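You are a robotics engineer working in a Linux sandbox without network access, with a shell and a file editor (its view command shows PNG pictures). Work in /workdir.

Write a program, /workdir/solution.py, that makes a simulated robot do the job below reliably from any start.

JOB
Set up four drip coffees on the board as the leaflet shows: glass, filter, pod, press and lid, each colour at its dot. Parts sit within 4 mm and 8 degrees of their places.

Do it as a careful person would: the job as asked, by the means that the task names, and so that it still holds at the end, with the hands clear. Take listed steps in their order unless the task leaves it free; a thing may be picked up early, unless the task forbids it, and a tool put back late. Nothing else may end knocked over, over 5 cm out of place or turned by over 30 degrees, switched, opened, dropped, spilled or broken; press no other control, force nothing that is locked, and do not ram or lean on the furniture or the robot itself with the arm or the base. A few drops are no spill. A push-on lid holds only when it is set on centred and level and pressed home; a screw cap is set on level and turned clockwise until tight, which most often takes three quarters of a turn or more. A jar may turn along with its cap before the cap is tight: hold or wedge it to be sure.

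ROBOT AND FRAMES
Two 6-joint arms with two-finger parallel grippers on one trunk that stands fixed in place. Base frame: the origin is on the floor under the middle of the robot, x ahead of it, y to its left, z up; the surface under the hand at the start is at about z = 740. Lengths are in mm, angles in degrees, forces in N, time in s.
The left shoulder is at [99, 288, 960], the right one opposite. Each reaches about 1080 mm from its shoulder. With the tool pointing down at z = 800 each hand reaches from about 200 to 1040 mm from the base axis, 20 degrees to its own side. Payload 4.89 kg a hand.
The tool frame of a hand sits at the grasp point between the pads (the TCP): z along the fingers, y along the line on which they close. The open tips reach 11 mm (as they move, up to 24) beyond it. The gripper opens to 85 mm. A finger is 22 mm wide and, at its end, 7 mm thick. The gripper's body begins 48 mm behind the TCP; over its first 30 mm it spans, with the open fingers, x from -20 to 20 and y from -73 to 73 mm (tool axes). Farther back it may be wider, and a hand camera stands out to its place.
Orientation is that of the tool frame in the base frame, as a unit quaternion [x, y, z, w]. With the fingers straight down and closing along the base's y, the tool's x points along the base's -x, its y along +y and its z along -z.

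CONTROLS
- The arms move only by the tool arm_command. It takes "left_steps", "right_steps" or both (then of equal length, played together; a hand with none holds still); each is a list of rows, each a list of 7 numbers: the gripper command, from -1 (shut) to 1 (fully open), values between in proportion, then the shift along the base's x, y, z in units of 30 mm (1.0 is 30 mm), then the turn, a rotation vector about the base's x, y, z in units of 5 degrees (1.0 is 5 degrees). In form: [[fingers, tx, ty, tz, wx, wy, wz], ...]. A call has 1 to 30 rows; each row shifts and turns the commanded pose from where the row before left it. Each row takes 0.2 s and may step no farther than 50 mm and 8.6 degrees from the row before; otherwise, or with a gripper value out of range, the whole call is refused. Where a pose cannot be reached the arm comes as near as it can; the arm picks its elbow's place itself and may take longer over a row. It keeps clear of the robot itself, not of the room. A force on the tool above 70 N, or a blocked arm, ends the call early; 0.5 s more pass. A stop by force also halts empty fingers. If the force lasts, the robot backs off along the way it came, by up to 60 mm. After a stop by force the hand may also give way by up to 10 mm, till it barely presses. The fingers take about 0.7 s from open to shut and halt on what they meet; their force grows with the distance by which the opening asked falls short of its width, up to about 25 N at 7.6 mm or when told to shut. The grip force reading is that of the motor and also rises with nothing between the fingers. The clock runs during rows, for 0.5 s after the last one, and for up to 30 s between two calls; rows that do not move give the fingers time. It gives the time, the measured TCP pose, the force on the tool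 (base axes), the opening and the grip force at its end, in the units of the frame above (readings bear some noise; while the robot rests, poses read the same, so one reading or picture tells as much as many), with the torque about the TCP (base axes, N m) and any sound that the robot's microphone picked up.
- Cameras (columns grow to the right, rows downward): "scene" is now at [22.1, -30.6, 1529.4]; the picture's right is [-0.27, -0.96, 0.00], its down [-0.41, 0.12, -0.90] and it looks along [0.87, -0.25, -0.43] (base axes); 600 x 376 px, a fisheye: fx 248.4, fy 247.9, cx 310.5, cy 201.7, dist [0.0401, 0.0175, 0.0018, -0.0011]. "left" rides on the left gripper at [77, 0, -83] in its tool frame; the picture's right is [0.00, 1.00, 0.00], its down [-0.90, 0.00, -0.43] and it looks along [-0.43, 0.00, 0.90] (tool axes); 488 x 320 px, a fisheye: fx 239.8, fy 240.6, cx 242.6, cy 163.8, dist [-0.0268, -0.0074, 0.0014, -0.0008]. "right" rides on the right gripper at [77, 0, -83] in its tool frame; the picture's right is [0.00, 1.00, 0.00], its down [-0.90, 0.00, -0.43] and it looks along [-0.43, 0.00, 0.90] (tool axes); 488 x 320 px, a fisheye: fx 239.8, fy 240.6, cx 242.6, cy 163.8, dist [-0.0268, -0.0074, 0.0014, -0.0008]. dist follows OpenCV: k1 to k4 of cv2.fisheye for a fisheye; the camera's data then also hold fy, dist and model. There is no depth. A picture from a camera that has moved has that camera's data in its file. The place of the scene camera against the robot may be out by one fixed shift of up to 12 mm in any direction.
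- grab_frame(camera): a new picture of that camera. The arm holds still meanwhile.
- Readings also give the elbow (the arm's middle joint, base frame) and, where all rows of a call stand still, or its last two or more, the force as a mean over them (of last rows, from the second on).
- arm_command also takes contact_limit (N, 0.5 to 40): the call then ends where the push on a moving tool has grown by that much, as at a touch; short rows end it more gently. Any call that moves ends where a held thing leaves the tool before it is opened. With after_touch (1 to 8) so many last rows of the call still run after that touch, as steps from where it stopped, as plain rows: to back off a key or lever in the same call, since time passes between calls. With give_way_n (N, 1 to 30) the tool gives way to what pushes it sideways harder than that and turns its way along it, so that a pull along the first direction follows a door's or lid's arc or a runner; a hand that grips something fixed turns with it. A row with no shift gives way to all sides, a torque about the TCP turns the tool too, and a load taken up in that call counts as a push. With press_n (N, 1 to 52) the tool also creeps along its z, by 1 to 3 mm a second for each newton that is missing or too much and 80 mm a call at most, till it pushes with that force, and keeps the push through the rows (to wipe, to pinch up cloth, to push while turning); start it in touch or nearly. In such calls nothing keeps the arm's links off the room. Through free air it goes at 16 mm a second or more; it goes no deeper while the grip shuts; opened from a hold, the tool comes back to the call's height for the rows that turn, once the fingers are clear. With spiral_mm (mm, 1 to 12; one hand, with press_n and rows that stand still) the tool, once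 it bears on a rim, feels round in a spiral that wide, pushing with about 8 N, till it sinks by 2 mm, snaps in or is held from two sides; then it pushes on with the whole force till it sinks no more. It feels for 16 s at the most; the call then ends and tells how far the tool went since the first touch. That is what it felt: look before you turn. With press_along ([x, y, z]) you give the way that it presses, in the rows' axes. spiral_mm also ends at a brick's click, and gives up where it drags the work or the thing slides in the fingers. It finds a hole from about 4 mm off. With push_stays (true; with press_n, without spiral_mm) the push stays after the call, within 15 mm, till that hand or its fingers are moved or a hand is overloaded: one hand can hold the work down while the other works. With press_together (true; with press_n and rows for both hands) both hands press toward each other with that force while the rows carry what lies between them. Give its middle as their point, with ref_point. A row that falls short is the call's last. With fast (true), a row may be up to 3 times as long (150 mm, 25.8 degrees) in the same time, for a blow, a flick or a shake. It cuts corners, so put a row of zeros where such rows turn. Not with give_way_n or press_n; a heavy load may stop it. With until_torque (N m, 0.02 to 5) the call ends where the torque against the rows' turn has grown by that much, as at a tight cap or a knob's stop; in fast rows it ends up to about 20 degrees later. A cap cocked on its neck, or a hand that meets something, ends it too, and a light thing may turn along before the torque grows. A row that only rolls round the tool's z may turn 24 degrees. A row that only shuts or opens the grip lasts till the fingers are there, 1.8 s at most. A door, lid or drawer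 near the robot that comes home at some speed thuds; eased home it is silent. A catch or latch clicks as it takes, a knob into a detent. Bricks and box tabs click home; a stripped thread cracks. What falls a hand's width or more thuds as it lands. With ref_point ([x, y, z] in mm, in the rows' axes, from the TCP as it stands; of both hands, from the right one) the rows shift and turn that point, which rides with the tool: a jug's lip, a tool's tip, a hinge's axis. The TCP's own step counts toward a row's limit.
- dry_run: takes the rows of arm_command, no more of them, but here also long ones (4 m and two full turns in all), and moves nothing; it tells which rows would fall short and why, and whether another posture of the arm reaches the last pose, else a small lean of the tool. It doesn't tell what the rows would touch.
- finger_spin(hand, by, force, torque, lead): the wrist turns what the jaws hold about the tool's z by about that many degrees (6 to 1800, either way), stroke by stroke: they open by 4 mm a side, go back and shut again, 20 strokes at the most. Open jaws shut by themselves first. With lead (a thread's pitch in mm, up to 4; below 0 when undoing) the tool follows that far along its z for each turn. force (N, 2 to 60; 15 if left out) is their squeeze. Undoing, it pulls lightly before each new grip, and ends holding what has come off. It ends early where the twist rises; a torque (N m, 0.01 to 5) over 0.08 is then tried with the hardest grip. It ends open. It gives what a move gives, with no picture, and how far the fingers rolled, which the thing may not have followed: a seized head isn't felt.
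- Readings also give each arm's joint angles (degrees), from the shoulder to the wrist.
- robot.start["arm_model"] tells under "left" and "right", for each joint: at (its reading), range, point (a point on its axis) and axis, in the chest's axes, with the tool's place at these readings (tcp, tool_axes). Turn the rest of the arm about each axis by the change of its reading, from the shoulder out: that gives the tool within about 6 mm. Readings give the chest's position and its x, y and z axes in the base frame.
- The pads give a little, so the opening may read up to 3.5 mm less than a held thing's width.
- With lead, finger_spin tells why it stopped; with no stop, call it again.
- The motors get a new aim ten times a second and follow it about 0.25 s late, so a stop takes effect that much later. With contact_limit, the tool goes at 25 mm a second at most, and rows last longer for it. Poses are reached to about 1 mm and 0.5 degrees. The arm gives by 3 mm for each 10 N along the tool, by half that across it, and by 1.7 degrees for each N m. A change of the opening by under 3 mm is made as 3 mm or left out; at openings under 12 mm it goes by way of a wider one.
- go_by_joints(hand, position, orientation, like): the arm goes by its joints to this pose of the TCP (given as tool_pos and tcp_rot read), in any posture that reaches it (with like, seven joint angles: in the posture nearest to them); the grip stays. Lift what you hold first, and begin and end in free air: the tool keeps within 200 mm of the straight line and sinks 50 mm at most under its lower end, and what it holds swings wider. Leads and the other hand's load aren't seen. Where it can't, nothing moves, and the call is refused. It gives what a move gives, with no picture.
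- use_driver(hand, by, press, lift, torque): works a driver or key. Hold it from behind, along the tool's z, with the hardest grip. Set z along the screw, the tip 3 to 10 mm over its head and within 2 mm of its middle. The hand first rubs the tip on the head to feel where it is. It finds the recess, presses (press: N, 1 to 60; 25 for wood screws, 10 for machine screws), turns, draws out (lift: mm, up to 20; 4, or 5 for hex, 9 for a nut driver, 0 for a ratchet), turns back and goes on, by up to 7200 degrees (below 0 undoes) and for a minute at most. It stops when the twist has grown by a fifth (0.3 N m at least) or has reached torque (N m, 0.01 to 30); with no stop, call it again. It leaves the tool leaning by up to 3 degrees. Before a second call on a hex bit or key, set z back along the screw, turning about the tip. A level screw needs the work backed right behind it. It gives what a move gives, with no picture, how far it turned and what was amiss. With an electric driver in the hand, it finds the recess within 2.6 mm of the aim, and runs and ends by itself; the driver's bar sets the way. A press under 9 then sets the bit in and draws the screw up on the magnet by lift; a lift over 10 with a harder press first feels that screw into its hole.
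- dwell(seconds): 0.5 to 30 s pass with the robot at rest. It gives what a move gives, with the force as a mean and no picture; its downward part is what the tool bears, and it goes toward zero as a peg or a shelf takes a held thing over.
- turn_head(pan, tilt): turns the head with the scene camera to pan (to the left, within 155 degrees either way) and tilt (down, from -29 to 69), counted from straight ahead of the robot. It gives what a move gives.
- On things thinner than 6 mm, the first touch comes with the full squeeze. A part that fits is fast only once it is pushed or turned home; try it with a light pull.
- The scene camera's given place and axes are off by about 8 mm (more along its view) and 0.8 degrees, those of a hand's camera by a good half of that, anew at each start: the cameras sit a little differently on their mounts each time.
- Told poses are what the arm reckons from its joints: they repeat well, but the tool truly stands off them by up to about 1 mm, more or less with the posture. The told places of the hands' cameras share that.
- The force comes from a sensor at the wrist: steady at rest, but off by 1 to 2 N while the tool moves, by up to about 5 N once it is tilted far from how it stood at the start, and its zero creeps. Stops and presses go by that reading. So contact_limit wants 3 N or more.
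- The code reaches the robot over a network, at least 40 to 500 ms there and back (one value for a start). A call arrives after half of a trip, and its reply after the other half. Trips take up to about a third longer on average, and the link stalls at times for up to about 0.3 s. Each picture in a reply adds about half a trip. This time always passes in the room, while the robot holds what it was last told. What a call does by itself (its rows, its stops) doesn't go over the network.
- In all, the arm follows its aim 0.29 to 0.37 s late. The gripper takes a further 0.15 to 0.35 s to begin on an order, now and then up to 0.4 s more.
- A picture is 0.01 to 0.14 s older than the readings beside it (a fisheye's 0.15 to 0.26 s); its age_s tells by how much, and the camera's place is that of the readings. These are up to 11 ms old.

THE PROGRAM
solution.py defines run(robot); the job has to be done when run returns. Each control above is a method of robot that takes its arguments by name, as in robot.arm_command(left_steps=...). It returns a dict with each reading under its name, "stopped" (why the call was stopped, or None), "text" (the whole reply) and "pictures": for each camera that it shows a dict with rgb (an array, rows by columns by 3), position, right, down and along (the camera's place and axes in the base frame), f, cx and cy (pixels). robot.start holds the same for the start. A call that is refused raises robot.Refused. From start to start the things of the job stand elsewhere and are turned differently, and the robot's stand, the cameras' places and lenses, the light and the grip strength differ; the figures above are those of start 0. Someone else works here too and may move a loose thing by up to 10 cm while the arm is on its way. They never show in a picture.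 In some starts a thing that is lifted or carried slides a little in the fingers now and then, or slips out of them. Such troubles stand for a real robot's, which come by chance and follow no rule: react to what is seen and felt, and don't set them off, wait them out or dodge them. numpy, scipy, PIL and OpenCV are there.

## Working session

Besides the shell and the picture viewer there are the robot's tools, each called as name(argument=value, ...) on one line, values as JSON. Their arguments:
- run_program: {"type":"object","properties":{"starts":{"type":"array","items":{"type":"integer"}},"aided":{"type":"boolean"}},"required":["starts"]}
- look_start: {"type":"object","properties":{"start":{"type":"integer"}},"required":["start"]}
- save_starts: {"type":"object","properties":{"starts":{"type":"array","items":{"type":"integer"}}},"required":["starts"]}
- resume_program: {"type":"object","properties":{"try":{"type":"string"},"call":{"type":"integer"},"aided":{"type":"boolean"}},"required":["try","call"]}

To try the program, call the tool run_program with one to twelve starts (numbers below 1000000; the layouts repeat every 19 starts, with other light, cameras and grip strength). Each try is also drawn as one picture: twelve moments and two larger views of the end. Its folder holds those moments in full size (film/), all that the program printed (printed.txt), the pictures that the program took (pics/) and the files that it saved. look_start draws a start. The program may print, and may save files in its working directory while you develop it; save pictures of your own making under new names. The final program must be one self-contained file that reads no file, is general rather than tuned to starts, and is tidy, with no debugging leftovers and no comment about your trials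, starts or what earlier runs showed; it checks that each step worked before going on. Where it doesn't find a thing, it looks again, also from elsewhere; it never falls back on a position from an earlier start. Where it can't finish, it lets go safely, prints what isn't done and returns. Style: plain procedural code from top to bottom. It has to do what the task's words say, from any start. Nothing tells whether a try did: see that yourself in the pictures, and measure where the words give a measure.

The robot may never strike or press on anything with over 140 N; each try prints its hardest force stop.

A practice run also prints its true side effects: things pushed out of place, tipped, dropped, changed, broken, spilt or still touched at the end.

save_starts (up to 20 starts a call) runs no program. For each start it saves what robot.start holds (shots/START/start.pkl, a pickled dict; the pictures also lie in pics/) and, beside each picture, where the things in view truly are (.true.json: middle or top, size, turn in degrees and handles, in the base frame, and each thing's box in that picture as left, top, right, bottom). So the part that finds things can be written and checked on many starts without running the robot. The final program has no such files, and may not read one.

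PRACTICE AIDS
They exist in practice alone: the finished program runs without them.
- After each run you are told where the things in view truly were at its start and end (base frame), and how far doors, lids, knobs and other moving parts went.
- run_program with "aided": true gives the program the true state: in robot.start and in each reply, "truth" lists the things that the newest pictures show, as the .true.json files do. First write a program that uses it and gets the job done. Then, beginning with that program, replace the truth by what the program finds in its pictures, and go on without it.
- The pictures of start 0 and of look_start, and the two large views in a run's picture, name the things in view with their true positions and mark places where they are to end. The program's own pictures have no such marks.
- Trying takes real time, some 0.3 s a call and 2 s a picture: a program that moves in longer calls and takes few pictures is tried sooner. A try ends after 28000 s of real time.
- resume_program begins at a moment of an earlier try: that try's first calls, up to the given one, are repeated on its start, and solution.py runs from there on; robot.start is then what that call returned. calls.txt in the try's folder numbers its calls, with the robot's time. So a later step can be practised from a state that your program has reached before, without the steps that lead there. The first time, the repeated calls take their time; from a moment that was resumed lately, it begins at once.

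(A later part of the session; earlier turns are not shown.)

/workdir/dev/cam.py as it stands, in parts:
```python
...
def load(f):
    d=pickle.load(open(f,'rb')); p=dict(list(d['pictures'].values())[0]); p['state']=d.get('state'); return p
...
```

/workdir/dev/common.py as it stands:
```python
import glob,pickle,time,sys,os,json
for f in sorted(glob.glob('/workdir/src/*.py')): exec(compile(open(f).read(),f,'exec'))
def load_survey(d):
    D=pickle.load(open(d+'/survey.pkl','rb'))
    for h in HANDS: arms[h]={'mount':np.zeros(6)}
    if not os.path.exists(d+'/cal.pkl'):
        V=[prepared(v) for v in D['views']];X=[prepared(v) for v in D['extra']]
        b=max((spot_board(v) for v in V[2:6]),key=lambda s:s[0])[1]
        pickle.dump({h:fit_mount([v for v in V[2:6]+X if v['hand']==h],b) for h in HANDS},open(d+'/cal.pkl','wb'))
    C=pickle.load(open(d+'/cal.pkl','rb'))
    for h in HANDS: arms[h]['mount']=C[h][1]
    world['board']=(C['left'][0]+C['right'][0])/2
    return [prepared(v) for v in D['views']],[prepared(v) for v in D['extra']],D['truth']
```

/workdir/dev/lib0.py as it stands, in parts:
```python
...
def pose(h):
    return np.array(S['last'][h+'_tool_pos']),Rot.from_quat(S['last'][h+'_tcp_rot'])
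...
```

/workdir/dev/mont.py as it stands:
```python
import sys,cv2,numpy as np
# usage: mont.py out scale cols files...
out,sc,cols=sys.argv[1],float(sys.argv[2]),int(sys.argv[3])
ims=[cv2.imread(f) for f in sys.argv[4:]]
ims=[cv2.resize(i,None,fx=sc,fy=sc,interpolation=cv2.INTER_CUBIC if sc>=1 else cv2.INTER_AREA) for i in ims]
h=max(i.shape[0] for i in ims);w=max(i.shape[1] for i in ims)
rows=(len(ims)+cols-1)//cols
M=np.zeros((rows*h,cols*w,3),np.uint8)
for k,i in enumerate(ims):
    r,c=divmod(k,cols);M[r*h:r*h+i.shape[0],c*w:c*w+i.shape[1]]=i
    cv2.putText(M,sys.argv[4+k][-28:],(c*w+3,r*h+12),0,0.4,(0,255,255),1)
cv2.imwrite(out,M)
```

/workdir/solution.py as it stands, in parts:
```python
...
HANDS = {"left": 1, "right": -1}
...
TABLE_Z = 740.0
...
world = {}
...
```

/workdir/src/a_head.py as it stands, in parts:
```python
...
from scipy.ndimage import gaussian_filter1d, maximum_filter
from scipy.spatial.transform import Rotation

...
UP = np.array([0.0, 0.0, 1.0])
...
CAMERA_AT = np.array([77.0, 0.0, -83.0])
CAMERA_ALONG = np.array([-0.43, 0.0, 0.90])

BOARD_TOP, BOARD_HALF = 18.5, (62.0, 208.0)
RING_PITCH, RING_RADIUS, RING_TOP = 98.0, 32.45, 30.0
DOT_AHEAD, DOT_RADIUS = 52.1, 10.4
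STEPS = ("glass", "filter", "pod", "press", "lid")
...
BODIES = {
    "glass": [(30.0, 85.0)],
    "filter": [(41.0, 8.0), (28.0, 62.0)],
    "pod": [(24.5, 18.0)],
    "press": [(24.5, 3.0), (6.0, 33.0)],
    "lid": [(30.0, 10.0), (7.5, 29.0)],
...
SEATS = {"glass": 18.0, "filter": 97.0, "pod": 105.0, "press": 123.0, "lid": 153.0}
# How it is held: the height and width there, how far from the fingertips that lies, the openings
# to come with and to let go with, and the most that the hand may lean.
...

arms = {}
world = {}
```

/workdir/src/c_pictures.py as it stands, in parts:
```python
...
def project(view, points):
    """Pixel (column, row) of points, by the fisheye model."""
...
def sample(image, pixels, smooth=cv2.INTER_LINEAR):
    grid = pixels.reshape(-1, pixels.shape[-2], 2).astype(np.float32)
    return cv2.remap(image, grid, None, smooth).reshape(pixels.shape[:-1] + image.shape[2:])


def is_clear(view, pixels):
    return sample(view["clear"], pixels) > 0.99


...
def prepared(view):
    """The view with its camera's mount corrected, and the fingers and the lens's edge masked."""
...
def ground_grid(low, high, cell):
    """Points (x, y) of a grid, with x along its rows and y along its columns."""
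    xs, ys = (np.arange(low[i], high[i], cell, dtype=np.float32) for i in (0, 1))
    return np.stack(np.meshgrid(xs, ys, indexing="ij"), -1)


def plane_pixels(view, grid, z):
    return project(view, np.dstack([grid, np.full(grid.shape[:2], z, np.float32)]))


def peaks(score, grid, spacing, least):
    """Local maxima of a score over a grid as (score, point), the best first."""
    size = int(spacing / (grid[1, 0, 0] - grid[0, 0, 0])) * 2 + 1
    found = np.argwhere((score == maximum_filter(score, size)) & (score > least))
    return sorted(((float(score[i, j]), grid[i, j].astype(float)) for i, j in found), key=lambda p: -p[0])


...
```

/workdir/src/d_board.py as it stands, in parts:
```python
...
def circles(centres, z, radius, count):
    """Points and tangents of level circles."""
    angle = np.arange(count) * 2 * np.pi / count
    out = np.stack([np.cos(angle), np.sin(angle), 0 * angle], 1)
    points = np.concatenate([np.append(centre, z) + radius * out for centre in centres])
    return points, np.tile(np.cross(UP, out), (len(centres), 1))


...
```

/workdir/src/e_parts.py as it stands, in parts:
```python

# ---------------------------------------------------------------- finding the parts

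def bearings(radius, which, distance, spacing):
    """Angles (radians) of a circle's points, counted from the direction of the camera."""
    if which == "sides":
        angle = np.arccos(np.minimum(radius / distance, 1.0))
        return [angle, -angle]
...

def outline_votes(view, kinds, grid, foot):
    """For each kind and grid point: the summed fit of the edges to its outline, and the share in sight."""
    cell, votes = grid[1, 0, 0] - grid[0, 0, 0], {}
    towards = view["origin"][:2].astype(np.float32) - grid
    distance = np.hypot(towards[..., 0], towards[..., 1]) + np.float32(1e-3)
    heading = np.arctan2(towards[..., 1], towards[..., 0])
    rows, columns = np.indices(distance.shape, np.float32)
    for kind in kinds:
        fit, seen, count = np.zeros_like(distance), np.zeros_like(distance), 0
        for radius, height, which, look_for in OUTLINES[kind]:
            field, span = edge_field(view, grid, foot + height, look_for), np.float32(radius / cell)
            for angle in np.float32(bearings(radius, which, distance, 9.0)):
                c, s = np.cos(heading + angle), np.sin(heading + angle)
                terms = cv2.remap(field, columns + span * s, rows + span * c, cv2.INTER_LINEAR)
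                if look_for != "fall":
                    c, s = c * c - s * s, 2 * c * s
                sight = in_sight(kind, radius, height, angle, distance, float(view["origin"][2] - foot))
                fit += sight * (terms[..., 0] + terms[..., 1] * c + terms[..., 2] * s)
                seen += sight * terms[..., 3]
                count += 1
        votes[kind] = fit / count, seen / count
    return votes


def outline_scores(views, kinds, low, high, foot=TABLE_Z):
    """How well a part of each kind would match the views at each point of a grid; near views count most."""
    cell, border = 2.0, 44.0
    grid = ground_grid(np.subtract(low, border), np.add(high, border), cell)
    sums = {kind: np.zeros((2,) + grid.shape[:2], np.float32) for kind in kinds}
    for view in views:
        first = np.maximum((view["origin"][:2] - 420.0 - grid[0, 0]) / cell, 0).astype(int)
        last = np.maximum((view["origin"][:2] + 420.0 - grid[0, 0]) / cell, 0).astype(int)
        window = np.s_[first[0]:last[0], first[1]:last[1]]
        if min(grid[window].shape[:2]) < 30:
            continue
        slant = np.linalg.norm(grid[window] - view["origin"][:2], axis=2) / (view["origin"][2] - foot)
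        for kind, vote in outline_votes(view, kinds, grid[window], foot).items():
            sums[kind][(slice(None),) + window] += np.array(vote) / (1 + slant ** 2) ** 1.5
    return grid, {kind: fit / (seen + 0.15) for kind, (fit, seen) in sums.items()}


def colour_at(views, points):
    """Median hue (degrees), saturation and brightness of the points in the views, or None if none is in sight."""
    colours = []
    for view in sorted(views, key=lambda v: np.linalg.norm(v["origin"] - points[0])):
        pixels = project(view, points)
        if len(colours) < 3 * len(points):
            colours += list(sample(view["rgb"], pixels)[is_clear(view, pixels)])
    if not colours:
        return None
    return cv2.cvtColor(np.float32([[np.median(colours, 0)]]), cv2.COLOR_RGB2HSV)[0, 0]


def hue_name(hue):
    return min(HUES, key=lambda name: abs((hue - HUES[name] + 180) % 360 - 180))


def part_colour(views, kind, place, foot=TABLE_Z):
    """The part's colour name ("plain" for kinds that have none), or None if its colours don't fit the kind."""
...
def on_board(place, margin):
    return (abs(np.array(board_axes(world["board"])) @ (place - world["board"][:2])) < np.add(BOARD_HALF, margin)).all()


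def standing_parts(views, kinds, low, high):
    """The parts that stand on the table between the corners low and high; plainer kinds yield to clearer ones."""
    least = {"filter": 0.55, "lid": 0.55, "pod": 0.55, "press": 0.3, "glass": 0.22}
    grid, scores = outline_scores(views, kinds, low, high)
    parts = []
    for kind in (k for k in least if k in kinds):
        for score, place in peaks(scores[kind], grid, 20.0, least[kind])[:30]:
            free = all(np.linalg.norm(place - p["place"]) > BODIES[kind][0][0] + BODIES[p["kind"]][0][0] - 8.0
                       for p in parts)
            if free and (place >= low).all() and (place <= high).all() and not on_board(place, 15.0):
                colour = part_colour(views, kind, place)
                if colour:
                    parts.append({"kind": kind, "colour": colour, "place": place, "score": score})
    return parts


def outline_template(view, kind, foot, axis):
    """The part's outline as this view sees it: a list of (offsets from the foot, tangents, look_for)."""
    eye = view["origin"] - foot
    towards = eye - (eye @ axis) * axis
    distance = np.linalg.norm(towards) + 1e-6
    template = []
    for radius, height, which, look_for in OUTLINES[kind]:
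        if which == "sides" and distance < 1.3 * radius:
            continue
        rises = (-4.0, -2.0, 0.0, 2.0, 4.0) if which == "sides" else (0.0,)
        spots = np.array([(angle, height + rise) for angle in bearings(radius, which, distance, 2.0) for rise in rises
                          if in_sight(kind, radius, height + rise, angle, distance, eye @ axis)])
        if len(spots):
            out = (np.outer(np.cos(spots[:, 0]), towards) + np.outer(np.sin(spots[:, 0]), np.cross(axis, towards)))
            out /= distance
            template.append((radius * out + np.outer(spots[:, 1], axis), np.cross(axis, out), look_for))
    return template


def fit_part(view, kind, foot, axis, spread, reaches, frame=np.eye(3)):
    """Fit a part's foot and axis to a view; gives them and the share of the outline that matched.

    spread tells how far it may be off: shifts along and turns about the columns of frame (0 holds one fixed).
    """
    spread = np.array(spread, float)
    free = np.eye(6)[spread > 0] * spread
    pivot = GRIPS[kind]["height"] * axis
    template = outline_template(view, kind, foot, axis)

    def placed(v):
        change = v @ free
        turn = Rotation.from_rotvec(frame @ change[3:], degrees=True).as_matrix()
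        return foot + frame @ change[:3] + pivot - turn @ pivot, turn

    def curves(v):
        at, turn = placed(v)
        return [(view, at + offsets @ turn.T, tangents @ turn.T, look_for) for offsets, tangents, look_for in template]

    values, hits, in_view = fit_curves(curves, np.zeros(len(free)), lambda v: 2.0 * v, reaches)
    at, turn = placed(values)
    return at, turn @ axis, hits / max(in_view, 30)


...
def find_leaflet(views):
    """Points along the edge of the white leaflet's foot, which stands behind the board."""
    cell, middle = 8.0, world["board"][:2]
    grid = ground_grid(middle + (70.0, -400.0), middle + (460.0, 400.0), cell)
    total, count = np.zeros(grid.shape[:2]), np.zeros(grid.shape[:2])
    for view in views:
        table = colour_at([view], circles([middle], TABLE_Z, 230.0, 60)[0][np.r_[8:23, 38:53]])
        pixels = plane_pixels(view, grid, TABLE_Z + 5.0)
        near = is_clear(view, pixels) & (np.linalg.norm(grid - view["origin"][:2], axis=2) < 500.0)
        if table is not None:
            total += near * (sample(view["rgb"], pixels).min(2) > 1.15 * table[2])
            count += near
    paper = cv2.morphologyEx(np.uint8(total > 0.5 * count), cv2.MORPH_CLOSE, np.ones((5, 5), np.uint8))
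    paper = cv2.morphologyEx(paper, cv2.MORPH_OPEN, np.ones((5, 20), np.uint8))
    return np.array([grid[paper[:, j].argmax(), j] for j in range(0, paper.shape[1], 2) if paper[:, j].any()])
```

```bash
cd /workdir; cat > dev/t_sc3.py <<'EOF'
exec(open('/workdir/dev/common.py').read())
NM={'coffee glass':'glass','drip filter':'filter','coffee pod':'pod','filter press':'press','filter lid':'lid'}
def med(views,points):
    colours=[]
    for view in sorted(views, key=lambda v: np.linalg.norm(v["origin"] - points[0])):
        pixels = project(view, points)
        if len(colours) < 3 * len(points):
            colours += list(sample(view["log"], pixels)[is_clear(view, pixels)]-view['table'])
    return np.array(colours)
for d in sys.argv[1:]:
    V,X,T=load_survey(d)
    for h in HANDS:
        pts=circles([world['board'][:2]],TABLE_Z,230.,60)[0]
        c=np.concatenate([sample(v['log'],project(v,pts))[is_clear(v,project(v,pts))] for v in V if v['hand']==h])
        for v in V:
            if v['hand']==h: v['table']=np.median(c,0)
    grid,scores=pickle.load(open(d+'/scores.pkl','rb'))
    allp=np.array([x['centre'][:2] for x in T]); 
    print(d,np.round(np.exp(V[0]['table'])-20),np.round(np.exp(V[1]['table'])-20))
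    for k in ('glass','press'):
        out=''
        for s,p in peaks(scores[k],grid,20.0,0.2)[:10]:
            e=np.linalg.norm(allp-p,axis=1); j=e.argmin()
            tag=('*' if NM[T[j]['name']]==k and e[j]<8 else '~' if e[j]<50 else 'B' if on_board(p,15) else '(%d,%d)'%tuple(p))
            c=med(V,circles([p],TABLE_Z,45.,24)[0])
            like=((abs(c.mean(1))<0.25)&(abs(c[:,0]-c[:,2])<0.06)).mean()
            if tag not in '~B': out+=' %s%.2f'%(tag,like)
        print('  ',k,out)
EOF
python3 dev/t_sc3.py runs/006_start9[5-9] runs/006_start10[0-4]; python3 dev/mont.py view/a.png 1.5 2 runs/006_start97/pics/016_left.png runs/006_start97/pics/021_right.png
```

```text
runs/006_start95 [133. 138. 135.] [133. 136. 135.]
   glass  *0.97 *0.96 *1.00 *1.00 (576,-682)0.00 (378,-228)0.00 (398,236)0.00 (394,554)0.00 (568,-638)0.15 (428,-488)0.00
   press  *0.98 *1.00 (616,-160)1.00 *0.95 (380,570)0.00 (500,562)0.45 (840,44)0.30
runs/006_start96 [ 94. 100.  97.] [103. 111. 107.]
   glass  *0.92 *0.90 *0.94 *0.79 (414,-504)0.00 (348,372)0.21 (370,-228)0.00 (392,522)0.24 (356,316)0.06 (600,-708)0.00
   press  (652,-210)0.93 *1.00 *1.00 (640,132)0.96 *1.00 (360,314)0.05 (376,530)0.33
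runs/006_start97 [ 96. 101.  99.] [ 98. 101. 100.]
   glass  *1.00 *0.96 *0.97 *0.81 (398,242)0.00 (448,-512)0.28 (546,-640)0.00 (396,-238)0.00 (550,-686)0.00 (378,14)0.00
   press  *1.00 *1.00 (488,240)0.67 *1.00 (532,-162)1.00 (384,482)0.00
runs/006_start98 [121. 131. 134.] [100. 112. 116.]
   glass  *1.00 *1.00 *1.00 *1.00 (384,-244)0.00 (426,-490)0.00 (380,526)0.00 (448,-516)0.23 (384,234)0.00 (468,-492)0.29
   press  (540,-292)0.99 (386,528)0.00 *0.99 *1.00 (360,322)0.00 (396,-506)0.00 (390,318)0.00
runs/006_start99 [116. 112. 102.] [ 98. 101.  97.]
   glass  *0.94 *0.93 *1.00 *1.00 (384,-228)0.40 (396,-472)0.30 (382,-36)0.31 (396,-504)0.33 (388,232)0.43 (386,284)0.37
   press  (488,-228)1.00 *1.00 (494,160)0.93 (400,-506)0.36 (400,-472)0.35 (382,556)0.50 (386,524)0.56
runs/006_start100 [120. 127. 123.] [113. 121. 120.]
   glass  *0.98 *1.00 *0.96 *1.00 (396,-494)0.26 (386,270)0.37 (386,516)0.48 (372,-224)0.00 (376,-196)0.04 (454,-442)0.40
   press  *0.97 (524,-278)1.00 *1.00 (398,-494)0.32 (384,526)0.42 *0.99 (500,34)1.00
runs/006_start101 [ 92. 102. 104.] [ 96. 102. 102.]
   glass  *0.89 *0.98 *0.96 *0.92 (394,-484)0.04 (382,274)0.33 (398,-514)0.19 (382,530)0.47 (380,-226)0.26 (394,-542)0.12
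   press  (520,-242)0.99 *1.00 *1.00 (460,110)0.76 *1.00 (398,-480)0.21 (382,538)0.47
runs/006_start102 [127. 134. 130.] [106. 115. 111.]
   glass  *0.99 *0.99 *0.99 *1.00 (396,-484)0.30 (382,-224)0.38 (380,-24)0.25 (386,-48)0.37 (384,-184)0.43 (390,278)0.52
   press  (484,-238)0.98 *1.00 *1.00 (398,-482)0.35 *0.89 (388,540)0.60
runs/006_start103 [124. 124. 115.] [124. 129. 127.]
   glass  *0.99 *0.99 *1.00 *1.00 (386,-220)0.33 (396,-466)0.27 (382,278)0.33 (382,-34)0.30 (384,224)0.39 (396,-500)0.29
   press  *0.93 *1.00 (514,-214)0.99 (382,554)0.38 (522,152)0.92 (400,-502)0.38 (382,514)0.50
runs/006_start104 [112. 115. 109.] [ 99. 103.  98.]
   glass  *1.00 *0.99 *0.97 *1.00 (574,-722)0.18 (442,512)0.00 (412,-482)0.00 (380,440)0.00 (366,34)0.00 (376,-226)0.00
   press  *0.94 *1.00 (592,-228)1.00 (612,128)0.97 (384,544)0.00 (402,-490)0.00 (384,434)0.00
```

View /workdir/view/a.png

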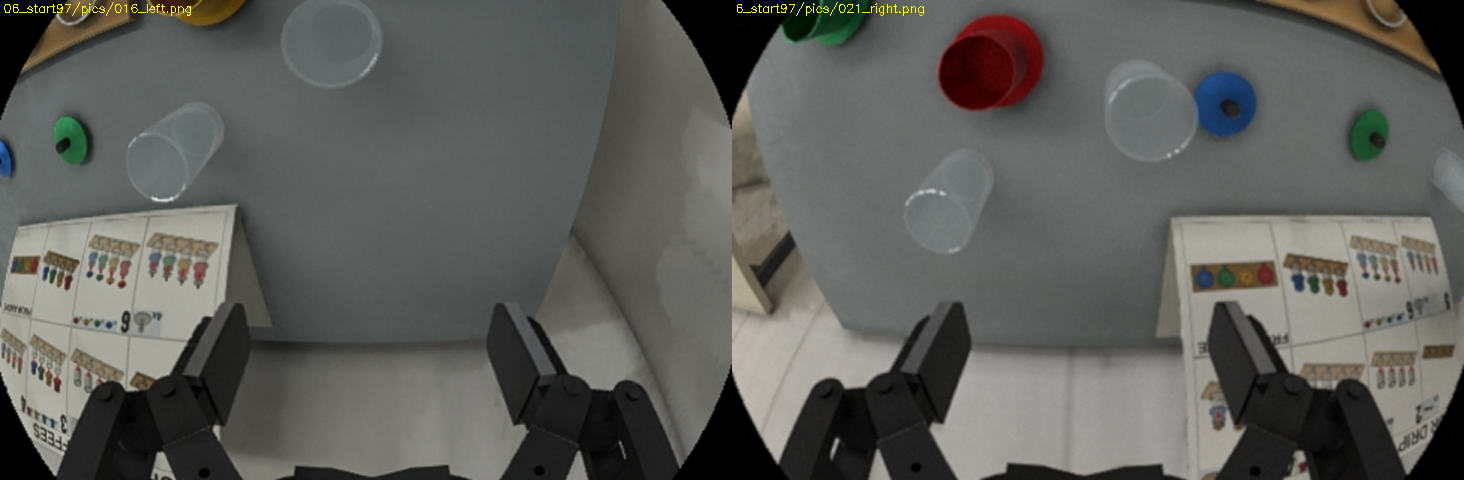

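```bash
cd /workdir; cat > /tmp/t.py <<'EOF'
exec(open('/workdir/dev/common.py').read())
from scipy.optimize import least_squares
V,X,T=load_survey('runs/006_start97')
def back(v,px,z=740):
    return least_squares(lambda p:project(v,np.array([p[0],p[1],z]))-px,v['origin'][:2]+[100,0]).x.round()
print(world['board'],back(V[11],(293,144)),back(V[11],(283,225)),back(V[8],(158,137)),back(V[8],(181,218)))
a=back(V[11],(293,144))
for px in [(298,200),(301,260),(302,315)]:
    r=least_squares(lambda p:project(V[11],np.array([p[0],a[1],p[1]]))-px,[1000,800]).x.round();print(r)
EOF
python3 /tmp/t.py; sed -n 1,12p runs/006_start97/calls.txt; cat dev/lay.py | head -30
```

```text
[7.02860837e+02 5.07064301e+01 1.97640604e-04] [976. -89.] [1172.  -83.] [964. 328.] [1155.  333.]
[1019.  815.]
[1061.  888.]
[1098.  956.]
1 2.6 s arm_command
2 2.7 s grab_frame
3 2.9 s grab_frame
4 5.3 s arm_command
5 5.5 s grab_frame
6 5.6 s grab_frame
7 7.5 s arm_command
8 7.6 s grab_frame
9 7.8 s grab_frame
10 10.3 s arm_command
11 10.4 s grab_frame
12 10.6 s grab_frame
import json,glob,pickle,numpy as np
for s in range(19):
    T={}
    for f in glob.glob(f'shots/{s}/pics/*.true.json'):
        for t in json.load(open(f))['things']:
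            T[(t['name'],tuple(t['centre']))]=t
    d=pickle.load(open(f'shots/{s}/start.pkl','rb'))
    print(s,d['left_tool_pos'],d['right_tool_pos'],d['chest position'],d['pictures']['left']['f'],d['pictures']['right']['f'],d['pictures']['left']['rgb'].shape)
    for n in sorted({k[0] for k in T}):
        print('   ',n,[tuple(int(x) for x in k[1]) for k in T if k[0]==n],{tuple(T[k]['size']) for k in T if k[0]==n})
```

```bash
cd /workdir; python3 - <<'EOF'
import re
s=open('src/a_head.py').read()
s=s.replace("from scipy.spatial.transform import Rotation","from scipy.spatial.transform import Rotation, Slerp")
a=s.index("# How it is held"); b=s.index("arms = {}")
s=s[:a]+'''# How it is held: the width there, the height of the fingertips over its foot, how far from the tips
# its axis crosses the pads, the openings to come with and to let go with, and the most the hand may lean.
GRIPS = {
    "glass": dict(width=59.2, tips=52.0, inset=15.0, come=82.0, leave=74.0, lean=36),
    "filter": dict(width=55.8, tips=30.0, inset=15.0, come=78.0, leave=70.0, lean=36),
    "pod": dict(width=48.3, tips=7.0, inset=4.0, come=68.0, leave=60.0, lean=24),
    "press": dict(width=11.9, tips=19.0, inset=6.5, come=40.0, leave=19.0, lean=18),
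    "lid": dict(width=15.0, tips=14.0, inset=6.0, come=42.0, leave=30.0, lean=30),
}

'''+s[b:]
s=s.replace('''CAMERA_ALONG = np.array([-0.43, 0.0, 0.90])
''','''CAMERA_ALONG = np.array([-0.43, 0.0, 0.90])
SHOULDER = np.array([60.0, 420.0, 960.0])
WRIST_BEHIND, WRIST_ASIDE, WRIST_LINK = 242.0, 134.0, 100.0
''')
open('src/a_head.py','w').write(s)
EOF
cat > src/b_motion.py <<'EOF'


# ---------------------------------------------------------------- moving the arms

def about_z(angle):
    return Rotation.from_euler("z", angle, degrees=True).as_matrix()


def tool_axes(yaw, lean=0.0):
    """Fingers down and jaws level; the camera trails the heading yaw, the tips lean towards it."""
    return about_z(yaw) @ Rotation.from_euler("y", 180.0 - lean, degrees=True).as_matrix()


def tip_reach(opening):
    """How far the fingertips stand beyond the TCP at this opening."""
    return np.sqrt(57.15 ** 2 - (opening / 2 - 5.0) ** 2) - 32.0


def posture(hand, points, axes):
    """For tool poses: the heading of the arm, how far it has to stretch and how far its last joint has to roll."""
    side = HANDS[hand]
    wrist = points - WRIST_BEHIND * axes[..., 2] - SHOULDER * (1, side, 1)
    aside = np.arcsin(WRIST_ASIDE / np.maximum(np.hypot(wrist[..., 0], wrist[..., 1]), WRIST_ASIDE))
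    heading = np.arctan2(wrist[..., 1], wrist[..., 0]) + side * aside
    across = np.stack([-np.sin(heading), np.cos(heading), 0 * heading], -1)
    link = np.cross(axes[..., 2], across)
    link /= np.linalg.norm(link, axis=-1, keepdims=True)
    stretch = np.linalg.norm(wrist - WRIST_LINK * link + side * WRIST_ASIDE * across, axis=-1)
    roll = np.arctan2(-(axes[..., 1] * link).sum(-1), -(axes[..., 0] * link).sum(-1))
    return np.degrees(heading), stretch, np.degrees(roll)


def wound_yaw(hand, point, axes):
    """The tool's yaw, counted the way round that the last joint can take."""
    heading, _, roll = posture(hand, point, axes)
    return heading + roll + (np.degrees(np.arctan2(-axes[0, 1], axes[1, 1])) - heading - roll + 180) % 360 - 180


def route(hand, point, axes, step):
    """Poses on the straight way from the arm's present aim, itself included, to this pose."""
    start, start_axes = arms[hand]["aim"]
    yaws = wound_yaw(hand, start, start_axes), wound_yaw(hand, point, axes)
    tilts = Rotation.from_matrix([about_z(-yaws[0]) @ start_axes, about_z(-yaws[1]) @ axes])
    turn = abs(yaws[1] - yaws[0]) + np.degrees((tilts[0].inv() * tilts[1]).magnitude())
    shares = np.linspace(0.0, 1.0, int(max(np.linalg.norm(point - start) / step, turn / 8.0)) + 2)
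    return (start + np.outer(shares, point - start),
            about_z(np.interp(shares, (0, 1), yaws)[:, None]) @ Slerp((0, 1), tilts)(shares).as_matrix())


def rows_to(hand, point, axes, step):
    points, frames = route(hand, point, axes, step)
    turns = Rotation.from_matrix(frames[1:] @ frames[:-1].transpose(0, 2, 1)).as_rotvec(degrees=True)
    fingers = np.full(len(turns), arms[hand]["asked"] / 42.5 - 1.0)
    return np.column_stack([fingers, np.diff(points, axis=0) / 30.0, turns / 5.0]).tolist()


def note(reply):
    """Keep the readings of a reply."""
    for hand, arm in arms.items():
        arm["at"] = np.array(reply[hand + "_tool_pos"], float)
        arm["axes"] = Rotation.from_quat(reply[hand + "_tcp_rot"]).as_matrix()
        arm["opening"] = float(reply[hand + "_opening"])


def move(robot, goals, step=45.0, **options):
    """Go straight to goals, {hand: (point, axes)}; tells whether the hands got there without a stop."""
    rows = {hand: rows_to(hand, *goal, step) for hand, goal in goals.items()}
    length = max(len(r) for r in rows.values())
    for r in rows.values():
        r += [[r[0][0]] + [0.0] * 6] * (length - len(r))
    for first in range(0, length, 30):
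        reply = robot.arm_command(**{hand + "_steps": r[first:first + 30] for hand, r in rows.items()}, **options)
        note(reply)
        if reply["stopped"]:
            break
    arrived = True
    for hand, (point, axes) in goals.items():
        arm = arms[hand]
        there = np.linalg.norm(arm["at"] - point) < 6.0 and np.trace(axes.T @ arm["axes"]) > 2.997
        there = there and not reply["stopped"]
        arm["aim"] = (point, axes) if there else (arm["at"], arm["axes"])
        arrived = arrived and there
    return arrived


def rise(robot, hand, by, **options):
    point, axes = arms[hand]["aim"]
    return move(robot, {hand: (point + by * UP, axes)}, **options)


def set_fingers(robot, hand, opening):
    arms[hand]["asked"] = opening
    note(robot.arm_command(**{hand + "_steps": [[opening / 42.5 - 1.0] + [0.0] * 6]}))


def camera_pose(place, yaw, lean):
    """The tool pose that puts the hand's camera at place."""
    axes = tool_axes(yaw, lean)
    return np.asarray(place, float) - axes @ CAMERA_AT, axes
EOF
python3 - <<'EOF'
s=open('/workdir/src/e_parts.py').read()
a=s.index("def standing_parts"); b=s.index("def outline_template")
s=s[:a]+'''def table_colour(views):
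    """The table's colour in one camera's views, taken from around the board."""
    points = circles([world["board"][:2]], TABLE_Z, 240.0, 60)[0]
    return np.median(colours_at(views, points, len(views)), 0)


def table_share(views, place):
    """How much of the ground around a place looks like the table."""
    shares = []
    for view in sorted(views, key=lambda v: np.linalg.norm(v["origin"][:2] - place))[:4]:
        ratios = np.log((colours_at([view], circles([place], TABLE_Z, 48.0, 24)[0]) + 20) / (arms[view["hand"]]["table"] + 20))
        shares += list((abs(ratios.mean(1)) < 0.25) & (abs(ratios[:, 0] - ratios[:, 2]) < 0.06))
    return np.mean(shares) if shares else 0.0


def standing_parts(views, low, high):
    """The parts that stand on the table between the corners low and high, the clearest first."""
    grid, scores = outline_scores(views, low, high)
    candidates = []
    for kind, least in LEAST_SCORES.items():
        for score, place in peaks(scores[kind], grid, 20.0, least)[:40]:
            if (place >= low).all() and (place <= high).all() and not on_board(place, 15.0):
                colour = part_colour(views, kind, place)
                score *= min(1.0, table_share(views, place) + 0.3) if kind in ("glass", "press") else 1.0
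                if colour and score > least:
                    candidates.append({"kind": kind, "colour": colour, "foot": np.append(place, TABLE_Z), "score": score})
    parts = []
    for part in sorted(candidates, key=lambda p: -p["score"]):
        if all(np.linalg.norm(part["foot"] - p["foot"]) > BODIES[part["kind"]][0][0] + BODIES[p["kind"]][0][0] - 8.0
               for p in parts):
            parts.append(part)
    return parts


'''+s[b:]
a=s.index("def colour_at"); b=s.index("def hue_name")
s=s[:a]+'''def colours_at(views, points, most=3):
    """The colours of the points, from the nearest views in which they are clear."""
    colours = np.zeros((0, 3))
    for view in sorted(views, key=lambda v: np.linalg.norm(v["origin"] - points[0])):
        if len(colours) < most * len(points):
            pixels = project(view, points)
            colours = np.concatenate([colours, sample(view["rgb"], pixels)[is_clear(view, pixels)]])
    return colours


def colour_at(views, points):
    """Median hue (degrees), saturation and brightness of the points in the views, or None if none is in sight."""
    colours = colours_at(views, points)
    return cv2.cvtColor(np.float32([[np.median(colours, 0)]]), cv2.COLOR_RGB2HSV)[0, 0] if len(colours) else None


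'''+s[b:]
s=s.replace("def outline_votes(view, kinds, grid, foot):","def outline_votes(view, grid, foot):").replace("    for kind in kinds:\n        fit, seen","    for kind in STEPS:\n        fit, seen")
s=s.replace("def outline_scores(views, kinds, low, high, foot=TABLE_Z):","def outline_scores(views, low, high, foot=TABLE_Z):").replace("np.float32) for kind in kinds}","np.float32) for kind in STEPS}").replace("outline_votes(view, kinds, grid[window], foot)","outline_votes(view, grid[window], foot)")
s=s.replace('pivot = GRIPS[kind]["height"] * axis','pivot = (GRIPS[kind]["tips"] + GRIPS[kind]["inset"]) * axis')
s=s.replace('''        table = colour_at([view], circles([middle], TABLE_Z, 230.0, 60)[0][np.r_[8:23, 38:53]])
''','').replace('''        if table is not None:
            total += near * (sample(view["rgb"], pixels).min(2) > 1.15 * table[2])
            count += near
''','''        total += near * (sample(view["rgb"], pixels).min(2) > 1.15 * arms[view["hand"]]["table"].max())
        count += near
''')
s=s.replace('''# ---------------------------------------------------------------- finding the parts

''','''# ---------------------------------------------------------------- finding the parts

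LEAST_SCORES = {"glass": 0.3, "filter": 0.55, "pod": 0.55, "press": 0.33, "lid": 0.55}


''')
open('/workdir/src/e_parts.py','w').write(s)
s=open('/workdir/dev/common.py').read()
s=s.replace("    return [prepared(v) for v in D['views']],[prepared(v) for v in D['extra']],D['truth']","    V=[prepared(v) for v in D['views']]\n    for h in HANDS: arms[h]['table']=table_colour([v for v in V if v['hand']==h])\n    return V,[prepared(v) for v in D['extra']],D['truth']")
open('/workdir/dev/common.py','w').write(s)
EOF
cat > dev/t_det.py <<'EOF'
exec(open('/workdir/dev/common.py').read())
NM={'coffee glass':'glass','drip filter':'filter','coffee pod':'pod','filter press':'press','filter lid':'lid'}
for d in sys.argv[1:]:
    V,X,T=load_survey(d); t=time.time()
    C=standing_parts(V,(380,-750),(1150,750))
    L=find_leaflet(V)
    out=d[-3:]+' %.1fs'%(time.time()-t)
    for k in STEPS:
        tr=np.array([x['centre'][:2] for x in T if NM[x['name']]==k])
        out+=' |'+k+' '+' '.join('%.2f%s%s'%(c['score'],c['colour'][0] if c['colour']!='plain' else '',('*' if (e:=np.linalg.norm(tr-c['foot'][:2],axis=1).min())<5 else '(%d,%d)'%tuple(c['foot'][:2]) if n>3 else '')) for n,c in enumerate([c for c in C if c['kind']==k][:5]))
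    print(out,flush=True)
    pickle.dump((C,L,world['board']),open(d+'/parts.pkl','wb'))
EOF
(python3 dev/t_det.py runs/006_start9[5-9] & python3 dev/t_det.py runs/006_start10[0-4]; wait)
```

```text
100 17.5s |glass 0.69* 0.66* 0.65* 0.58* 0.32(528,-140) |filter 0.88y* 0.86r* 0.86b 0.78g* |pod 0.88* 0.86* 0.83* 0.83 |press 0.64* 0.62 0.55* 0.47* 0.39(398,-494) |lid 0.90b 0.89g* 0.86y* 0.82r*
t95 18.0s |glass 0.58* 0.55* 0.50* 0.43* 0.32(644,314) |filter 0.86g* 0.85r* 0.84b 0.81y* |pod 0.88* 0.87* 0.84* 0.83 |press 0.62* 0.50* 0.49 0.46* 0.37(652,46) |lid 0.89r* 0.89b 0.88y* 0.87g*
101 16.9s |glass 0.78* 0.73* 0.67* 0.47* 0.31(474,186) |filter 0.85y* 0.85r* 0.84b 0.83g* |pod 0.86* 0.85* 0.85* 0.83 |press 0.61 0.59* 0.57* 0.53* 0.52(382,538) |lid 0.90r* 0.89b 0.87g* 0.86y*
t96 17.4s |glass 0.72* 0.70* 0.64* 0.61* |filter 0.86r* 0.85b 0.84y* 0.82g* |pod 0.88 0.87* 0.87* 0.87* |press 0.66 0.64* 0.51* 0.50* 0.39(698,-60) |lid 0.90y* 0.88r* 0.85g* 0.81b
102 15.2s |glass 0.74* 0.74* 0.69* 0.65* 0.31(388,232) |filter 0.87y* 0.85r* 0.85g* 0.84b |pod 0.86* 0.86* 0.84* 0.82 |press 0.75 0.70* 0.65* 0.52* 0.48(388,540) |lid 0.88b 0.88g* 0.86y* 0.85r*
t97 15.8s |glass 0.79* 0.72* 0.71* 0.68* 0.33(592,72) |filter 0.87b 0.86r* 0.86g* 0.82y* |pod 0.85* 0.84* 0.84* 0.83 |press 0.64* 0.63* 0.58* 0.51 |lid 0.90y* 0.88g* 0.88r* 0.83b
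103 16.7s |glass 0.74* 0.66* 0.56* 0.53* |filter 0.87g* 0.87r* 0.86b 0.85y* |pod 0.87 0.86* 0.85* 0.83* |press 0.61* 0.58* 0.57 0.37 0.35(550,-4) |lid 0.89b 0.88g* 0.87y* 0.86r*
t98 17.0s |glass 0.69* 0.64* 0.52* 0.47* 0.30(584,-248) |filter 0.87y* 0.87r* 0.85b 0.78g* |pod 0.85* 0.84* 0.83 0.83* |press 0.56 0.54* 0.53* 0.33 |lid 0.89b 0.88y* 0.86g* 0.83r*
104 15.2s |glass 0.68* 0.66* 0.65* 0.60* 0.32(694,-514) |filter 0.85r* 0.85y* 0.84b 0.81g* |pod 0.88* 0.86 0.86* 0.86* |press 0.62* 0.58* 0.52 0.37* 0.33(648,-206) |lid 0.91y* 0.87r* 0.87b 0.86g*
t99 15.5s |glass 0.72* 0.65* 0.65* 0.58* 0.31(540,38) |filter 0.88g* 0.87b 0.87r* 0.82y* |pod 0.86* 0.85* 0.85* 0.84 |press 0.69 0.65* 0.45* 0.39 0.39(388,482) |lid 0.88b 0.88g* 0.86y* 0.84r*
```

```bash
cd /workdir; cat > /tmp/t.py <<'EOF'
exec(open('/workdir/dev/common.py').read())
rows=[]
for n in (98,103,104,99):
    d='runs/006_start%d'%n
    V,X,T=load_survey(d); C,L,b=pickle.load(open(d+'/parts.pkl','rb'))
    P=[c for c in C if c['kind']=='press'][:5]
    print(n,[(round(c['score'],2),c['foot'][:2]) for c in P],[x['centre'][:2] for x in T if 'press' in x['name']])
    row=[]
    for c in P[2:4]:
        for v in sorted(V,key=lambda v:np.linalg.norm(v['origin']-c['foot']))[:4]:
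            px=project(v,c['foot']+UP*8)
            row.append(cv2.resize(cv2.getRectSubPix(v['rgb'],(60,60),tuple(px)),None,fx=3,fy=3,interpolation=cv2.INTER_CUBIC))
    rows.append(np.hstack(row))
cv2.imwrite('view/a.png',np.vstack(rows)[...,::-1])
EOF
python3 /tmp/t.py
```

```text
98 [(0.56, array([ 540., -292.])), (0.54, array([ 532., -210.])), (0.53, array([562., -42.])), (np.float64(0.33), array([602., 114.]))] [[562.0, -44.0], [536.0, -133.0], [533.0, -211.0]]
103 [(0.61, array([502.,  76.])), (0.58, array([496., -18.])), (0.57, array([ 514., -214.])), (np.float64(0.37), array([382., 514.])), (np.float64(0.35), array([550.,  -4.]))] [[503.0, 76.0], [495.0, -19.0], [532.0, -117.0]]
104 [(0.62, array([ 638., -152.])), (0.58, array([614.,  16.])), (0.52, array([ 592., -228.])), (0.37, array([ 560., -148.])), (0.33, array([ 648., -206.]))] [[613.0, 14.0], [639.0, -153.0], [560.0, -150.0]]
99 [(0.69, array([ 488., -228.])), (0.65, array([480.,  56.])), (0.45, array([536., -26.])), (np.float64(0.39), array([386., 524.])), (np.float64(0.39), array([388., 482.]))] [[480.0, 55.0], [534.0, -27.0], [513.0, -120.0]]
```

View /workdir/view/a.png

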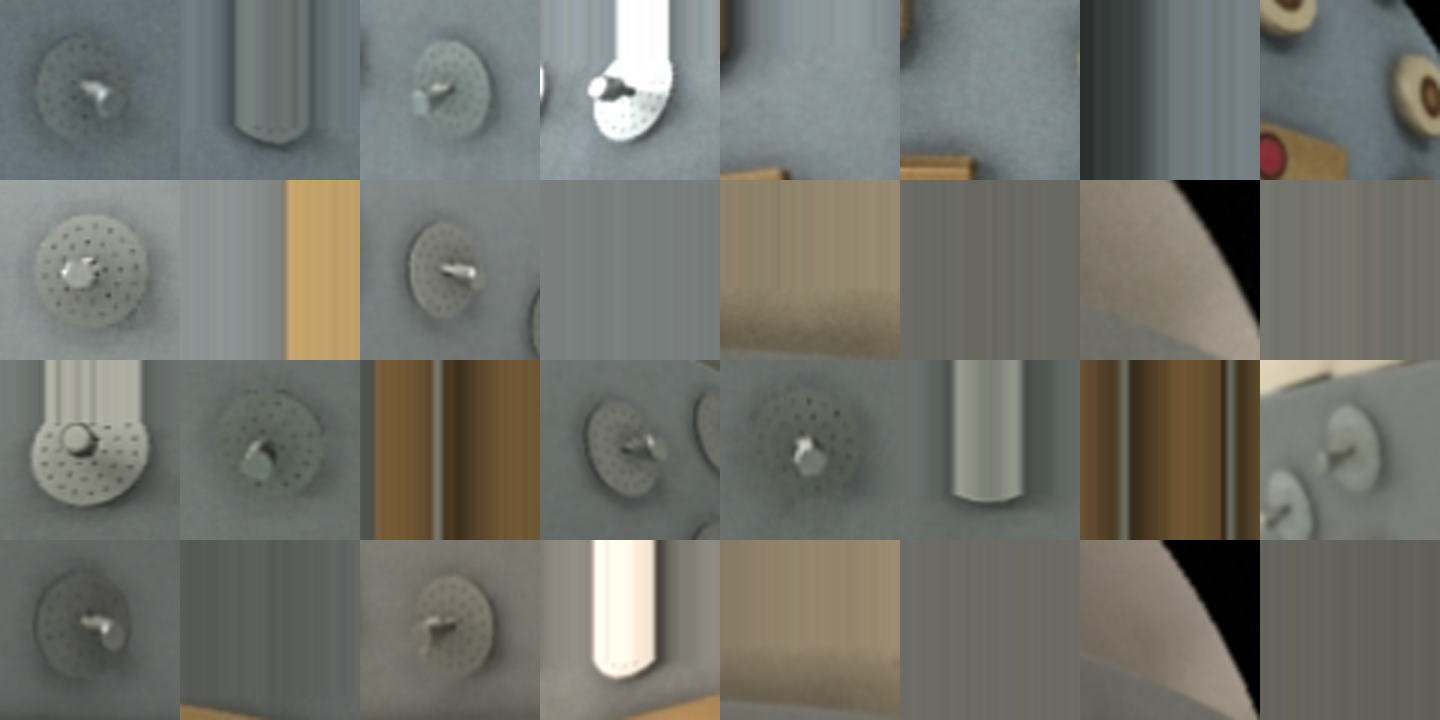

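```bash
cd /workdir; cat > /tmp/t.py <<'EOF'
exec(open('/workdir/dev/common.py').read())
STEPS=('press',)
def busy_field(view,grid,z,eps):
    pixels = plane_pixels(view, grid, z)
    g=cv2.GaussianBlur(view['log'].mean(2),(0,0),0.7); d=g-cv2.GaussianBlur(g,(0,0),2.0)
    e=cv2.GaussianBlur(d*d,(0,0),1.5); 
    return sample(e/(e+eps),pixels),is_clear(view,pixels).astype(np.float32)
def disc(r0,r1):
    dx,dy=np.mgrid[-24:25,-24:25]*2.; k=((np.hypot(dx,dy)>=r0)&(np.hypot(dx,dy)<=r1)).astype(np.float32); return k/k.sum()
for d in sys.argv[1:]:
    V,X,T=load_survey(d); C,L,b=pickle.load(open(d+'/parts.pkl','rb'))
    tr=[np.array(x['centre'][:2]) for x in T if 'press' in x['name']]
    tr+=[c['foot'][:2] for c in C if c['kind']=='press' and np.linalg.norm(np.array(tr)-c['foot'][:2],axis=1).min()>10][:1]
    grid=ground_grid((340,-750),(1000,750),2.0)
    S={}
    per=[]
    for v in V:
        fit,seen=outline_votes(v,grid,TABLE_Z)['press']
        slant = np.linalg.norm(grid - v["origin"][:2], axis=2) / 300
        bz,cl=busy_field(v,grid,TABLE_Z+3,2e-4)
        f=lambda a,k:cv2.filter2D(a,-1,k)
        kb,kc=busy_field(v,grid,TABLE_Z+24,2e-3)
        per.append((fit,seen,slant,f(bz*cl,disc(0,22)),f(cl,disc(0,22)),f(bz*cl,disc(34,46)),f(cl,disc(34,46)),kb*kc,kc))
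    def avg(i,j,p): 
        w=[(x[2]<1.5)/(1+x[2]**2)**p for x in per]; return sum(x[i]*q for x,q in zip(per,w))/(sum(x[j]*q for x,q in zip(per,w))+0.15)
    S['old']=avg(0,1,1.5);S['flat']=avg(0,1,0.5);S['busy']=avg(3,4,1)-avg(5,6,1);S['knob']=avg(7,8,1)
    S['mix']=(S['flat']+S['busy'])/2;S['mix3']=(S['flat']+S['busy']+S['knob'])/3
    others=np.array([c['foot'][:2] for c in C if c['kind'] in('filter','lid','pod')]+[c['foot'][:2] for c in C if c['kind']=='glass'][:4])
    out=d[-3:]
    for k,s in S.items():
        P=[(sc,p) for sc,p in peaks(s,grid,20.,0.1) if not on_board(p,15) and np.linalg.norm(others-p,axis=1).min()>45 and p[0]<b[0]+200]
        t=[max([sc for sc,p in P if np.linalg.norm(p-q)<8]+[0]) for q in tr]
        fl=[(sc,p) for sc,p in P if np.linalg.norm(np.array(tr)-p,axis=1).min()>40][0]
        out+=' | %s %.2f/%.2f'%(k,min(t),fl[0])+('(%d,%d)'%tuple(fl[1]) if k=='mix' else '')
    print(out,flush=True)
EOF
(python3 /tmp/t.py runs/006_start9[5-9] & python3 /tmp/t.py runs/006_start10[0-4]; wait)
```

```text
100 | old 0.47/0.54 | flat 0.53/0.53 | busy 0.55/0.48 | knob 0.79/0.87 | mix 0.55/0.35(482,-750) | mix3 0.60/0.47
t95 | old 0.47/0.46 | flat 0.50/0.51 | busy 0.50/0.53 | knob 0.78/0.87 | mix 0.50/0.32(706,-614) | mix3 0.60/0.45
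101 | old 0.53/0.52 | flat 0.50/0.58 | busy 0.45/0.45 | knob 0.66/0.80 | mix 0.48/0.36(488,-706) | mix3 0.49/0.49
t96 | old 0.50/0.44 | flat 0.51/0.50 | busy 0.39/0.50 | knob 0.82/0.87 | mix 0.46/0.32(546,-626) | mix3 0.57/0.46
102 | old 0.52/0.55 | flat 0.53/0.57 | busy 0.45/0.47 | knob 0.78/0.79 | mix 0.51/0.37(488,-712) | mix3 0.59/0.48
t97 | old 0.51/0.48 | flat 0.56/0.54 | busy 0.47/0.51 | knob 0.83/0.85 | mix 0.52/0.31(382,264) | mix3 0.57/0.45
t98 | old 0.18/0.54 | flat 0.25/0.58 | busy 0.39/0.44 | knob 0.80/0.78 | mix 0.32/0.32(378,264) | mix3 0.44/0.44
103 | old 0.25/0.52 | flat 0.33/0.55 | busy 0.44/0.47 | knob 0.00/0.84 | mix 0.38/0.37(488,-658) | mix3 0.49/0.49
t99 | old 0.36/0.52 | flat 0.41/0.54 | busy 0.48/0.48 | knob 0.79/0.86 | mix 0.45/0.37(488,-658) | mix3 0.56/0.50
104 | old 0.37/0.43 | flat 0.44/0.48 | busy 0.44/0.51 | knob 0.78/0.81 | mix 0.43/0.29(534,-748) | mix3 0.51/0.43
```

```bash
cd /workdir; python3 - <<'EOF'
s=open('/workdir/src/e_parts.py').read()
s=s.replace('''def outline_votes(view, grid, foot):''','''def clutter_vote(view, grid, z):
    """For each grid point: how much more detail shows close to it than around it, and the share in sight."""
    grey = cv2.GaussianBlur(view["log"].mean(2), (0, 0), 0.7)
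    detail = cv2.GaussianBlur((grey - cv2.GaussianBlur(grey, (0, 0), 2.0)) ** 2, (0, 0), 1.5)
    pixels = plane_pixels(view, grid, z)
    clear = np.float32(is_clear(view, pixels))
    busy = clear * sample(detail / (detail + 2e-4), pixels)
    distance = np.hypot(*np.mgrid[-24:25, -24:25]) * (grid[1, 0, 0] - grid[0, 0, 0])
    inner, outer = (np.float32(zone / zone.sum()) for zone in (distance < 22.0, abs(distance - 40.0) < 6.0))
    seen = cv2.filter2D(clear, -1, inner)
    around = cv2.filter2D(busy, -1, outer) / (cv2.filter2D(clear, -1, outer) + 0.01)
    return cv2.filter2D(busy, -1, inner) - seen * around, seen


def outline_votes(view, grid, foot):''')
s=s.replace('''    cell, votes = grid[1, 0, 0] - grid[0, 0, 0], {}
''','''    cell, votes = grid[1, 0, 0] - grid[0, 0, 0], {"clutter": clutter_vote(view, grid, foot + 3.0)}
''')
s=s.replace('''np.float32) for kind in STEPS}''','''np.float32) for kind in STEPS + ("clutter",)}''')
s=s.replace('''np.array(vote) / (1 + slant ** 2) ** 1.5
    return grid, {kind: fit / (seen + 0.15) for kind, (fit, seen) in sums.items()}''','''np.array(vote) / (1 + slant ** 2)
    scores = {kind: fit / (seen + 0.15) for kind, (fit, seen) in sums.items()}
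    scores["press"] = (scores["press"] + scores["clutter"]) / 2
    return grid, scores''')
s=s.replace('"press": 0.33','"press": 0.25')
open('/workdir/src/e_parts.py','w').write(s)
s=open('/workdir/dev/t_det.py').read()
s=s.replace("standing_parts(V,","standing_parts(V+X,")
open('/workdir/dev/t_det.py','w').write(s)
EOF
(python3 dev/t_det.py runs/006_start9[5-9] & python3 dev/t_det.py runs/006_start10[0-4]; wait)
```

```text
100 21.3s |glass 0.67* 0.64* 0.59* 0.56* |filter 0.89y* 0.86r* 0.85b 0.80g* |pod 0.89* 0.87* 0.87 0.85* |press 0.71 0.68* 0.67* 0.62* |lid 0.92g* 0.92b 0.87y* 0.82r*
t95 22.8s |glass 0.61* 0.51* 0.49* 0.41* 0.30(644,314) |filter 0.87r* 0.87g* 0.85b 0.83y* |pod 0.89* 0.88* 0.85* 0.85 |press 0.65* 0.60 0.60* 0.59* |lid 0.94b 0.91g* 0.89r* 0.89y*
101 20.6s |glass 0.77* 0.69* 0.66* 0.52* |filter 0.87y* 0.86r* 0.86b 0.84g* |pod 0.88* 0.86* 0.85* 0.85 |press 0.71* 0.64* 0.63 0.62* |lid 0.92b 0.90g* 0.89r* 0.87y*
t96 21.4s |glass 0.72* 0.71* 0.60* 0.58* |filter 0.88b 0.87r* 0.84y* 0.83g* |pod 0.88 0.87* 0.87* 0.87* |press 0.64* 0.62* 0.58 0.56* |lid 0.91b 0.90g* 0.89y* 0.88r*
102 17.2s |glass 0.74* 0.70* 0.70* 0.62* |filter 0.89y* 0.88r* 0.85g* 0.85b |pod 0.88* 0.87 0.86* 0.85* |press 0.68* 0.66* 0.66 0.64* |lid 0.92b 0.92g* 0.86y* 0.85r*
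t97 18.4s |glass 0.80* 0.72* 0.69* 0.68* |filter 0.88b 0.88r* 0.87g* 0.85y* |pod 0.86* 0.86* 0.85* 0.82 |press 0.68* 0.67* 0.67* 0.59 |lid 0.91g* 0.90y* 0.88b 0.87r*
103 17.8s |glass 0.72* 0.61* 0.54* 0.53* 0.30(572,-368) |filter 0.88r* 0.88g* 0.86b 0.85y* |pod 0.88 0.86* 0.86* 0.86* |press 0.68* 0.63* 0.63 0.59* 0.28(488,-658) |lid 0.92g* 0.91b 0.88y* 0.85r*
t98 18.3s |glass 0.67* 0.64* 0.46* 0.40* |filter 0.88r* 0.87y* 0.86b 0.80g* |pod 0.86 0.85* 0.84* 0.84* |press 0.62* 0.61* 0.61 0.52* |lid 0.91b 0.90g* 0.88y* 0.83r*
104 19.1s |glass 0.68* 0.63* 0.62* 0.61* 0.31(694,-514) |filter 0.86y* 0.86r* 0.85b 0.82g* |pod 0.88* 0.88 0.87* 0.86* |press 0.65* 0.63 0.60* 0.53* |lid 0.92g* 0.91b 0.90y* 0.88r*
t99 17.5s |glass 0.71* 0.66* 0.62* 0.48* 0.32(382,540) |filter 0.88r* 0.88b 0.88g* 0.85y* |pod 0.88 0.88* 0.87* 0.87* |press 0.70* 0.68* 0.65 0.64* |lid 0.91b 0.90g* 0.87y* 0.84r*
```

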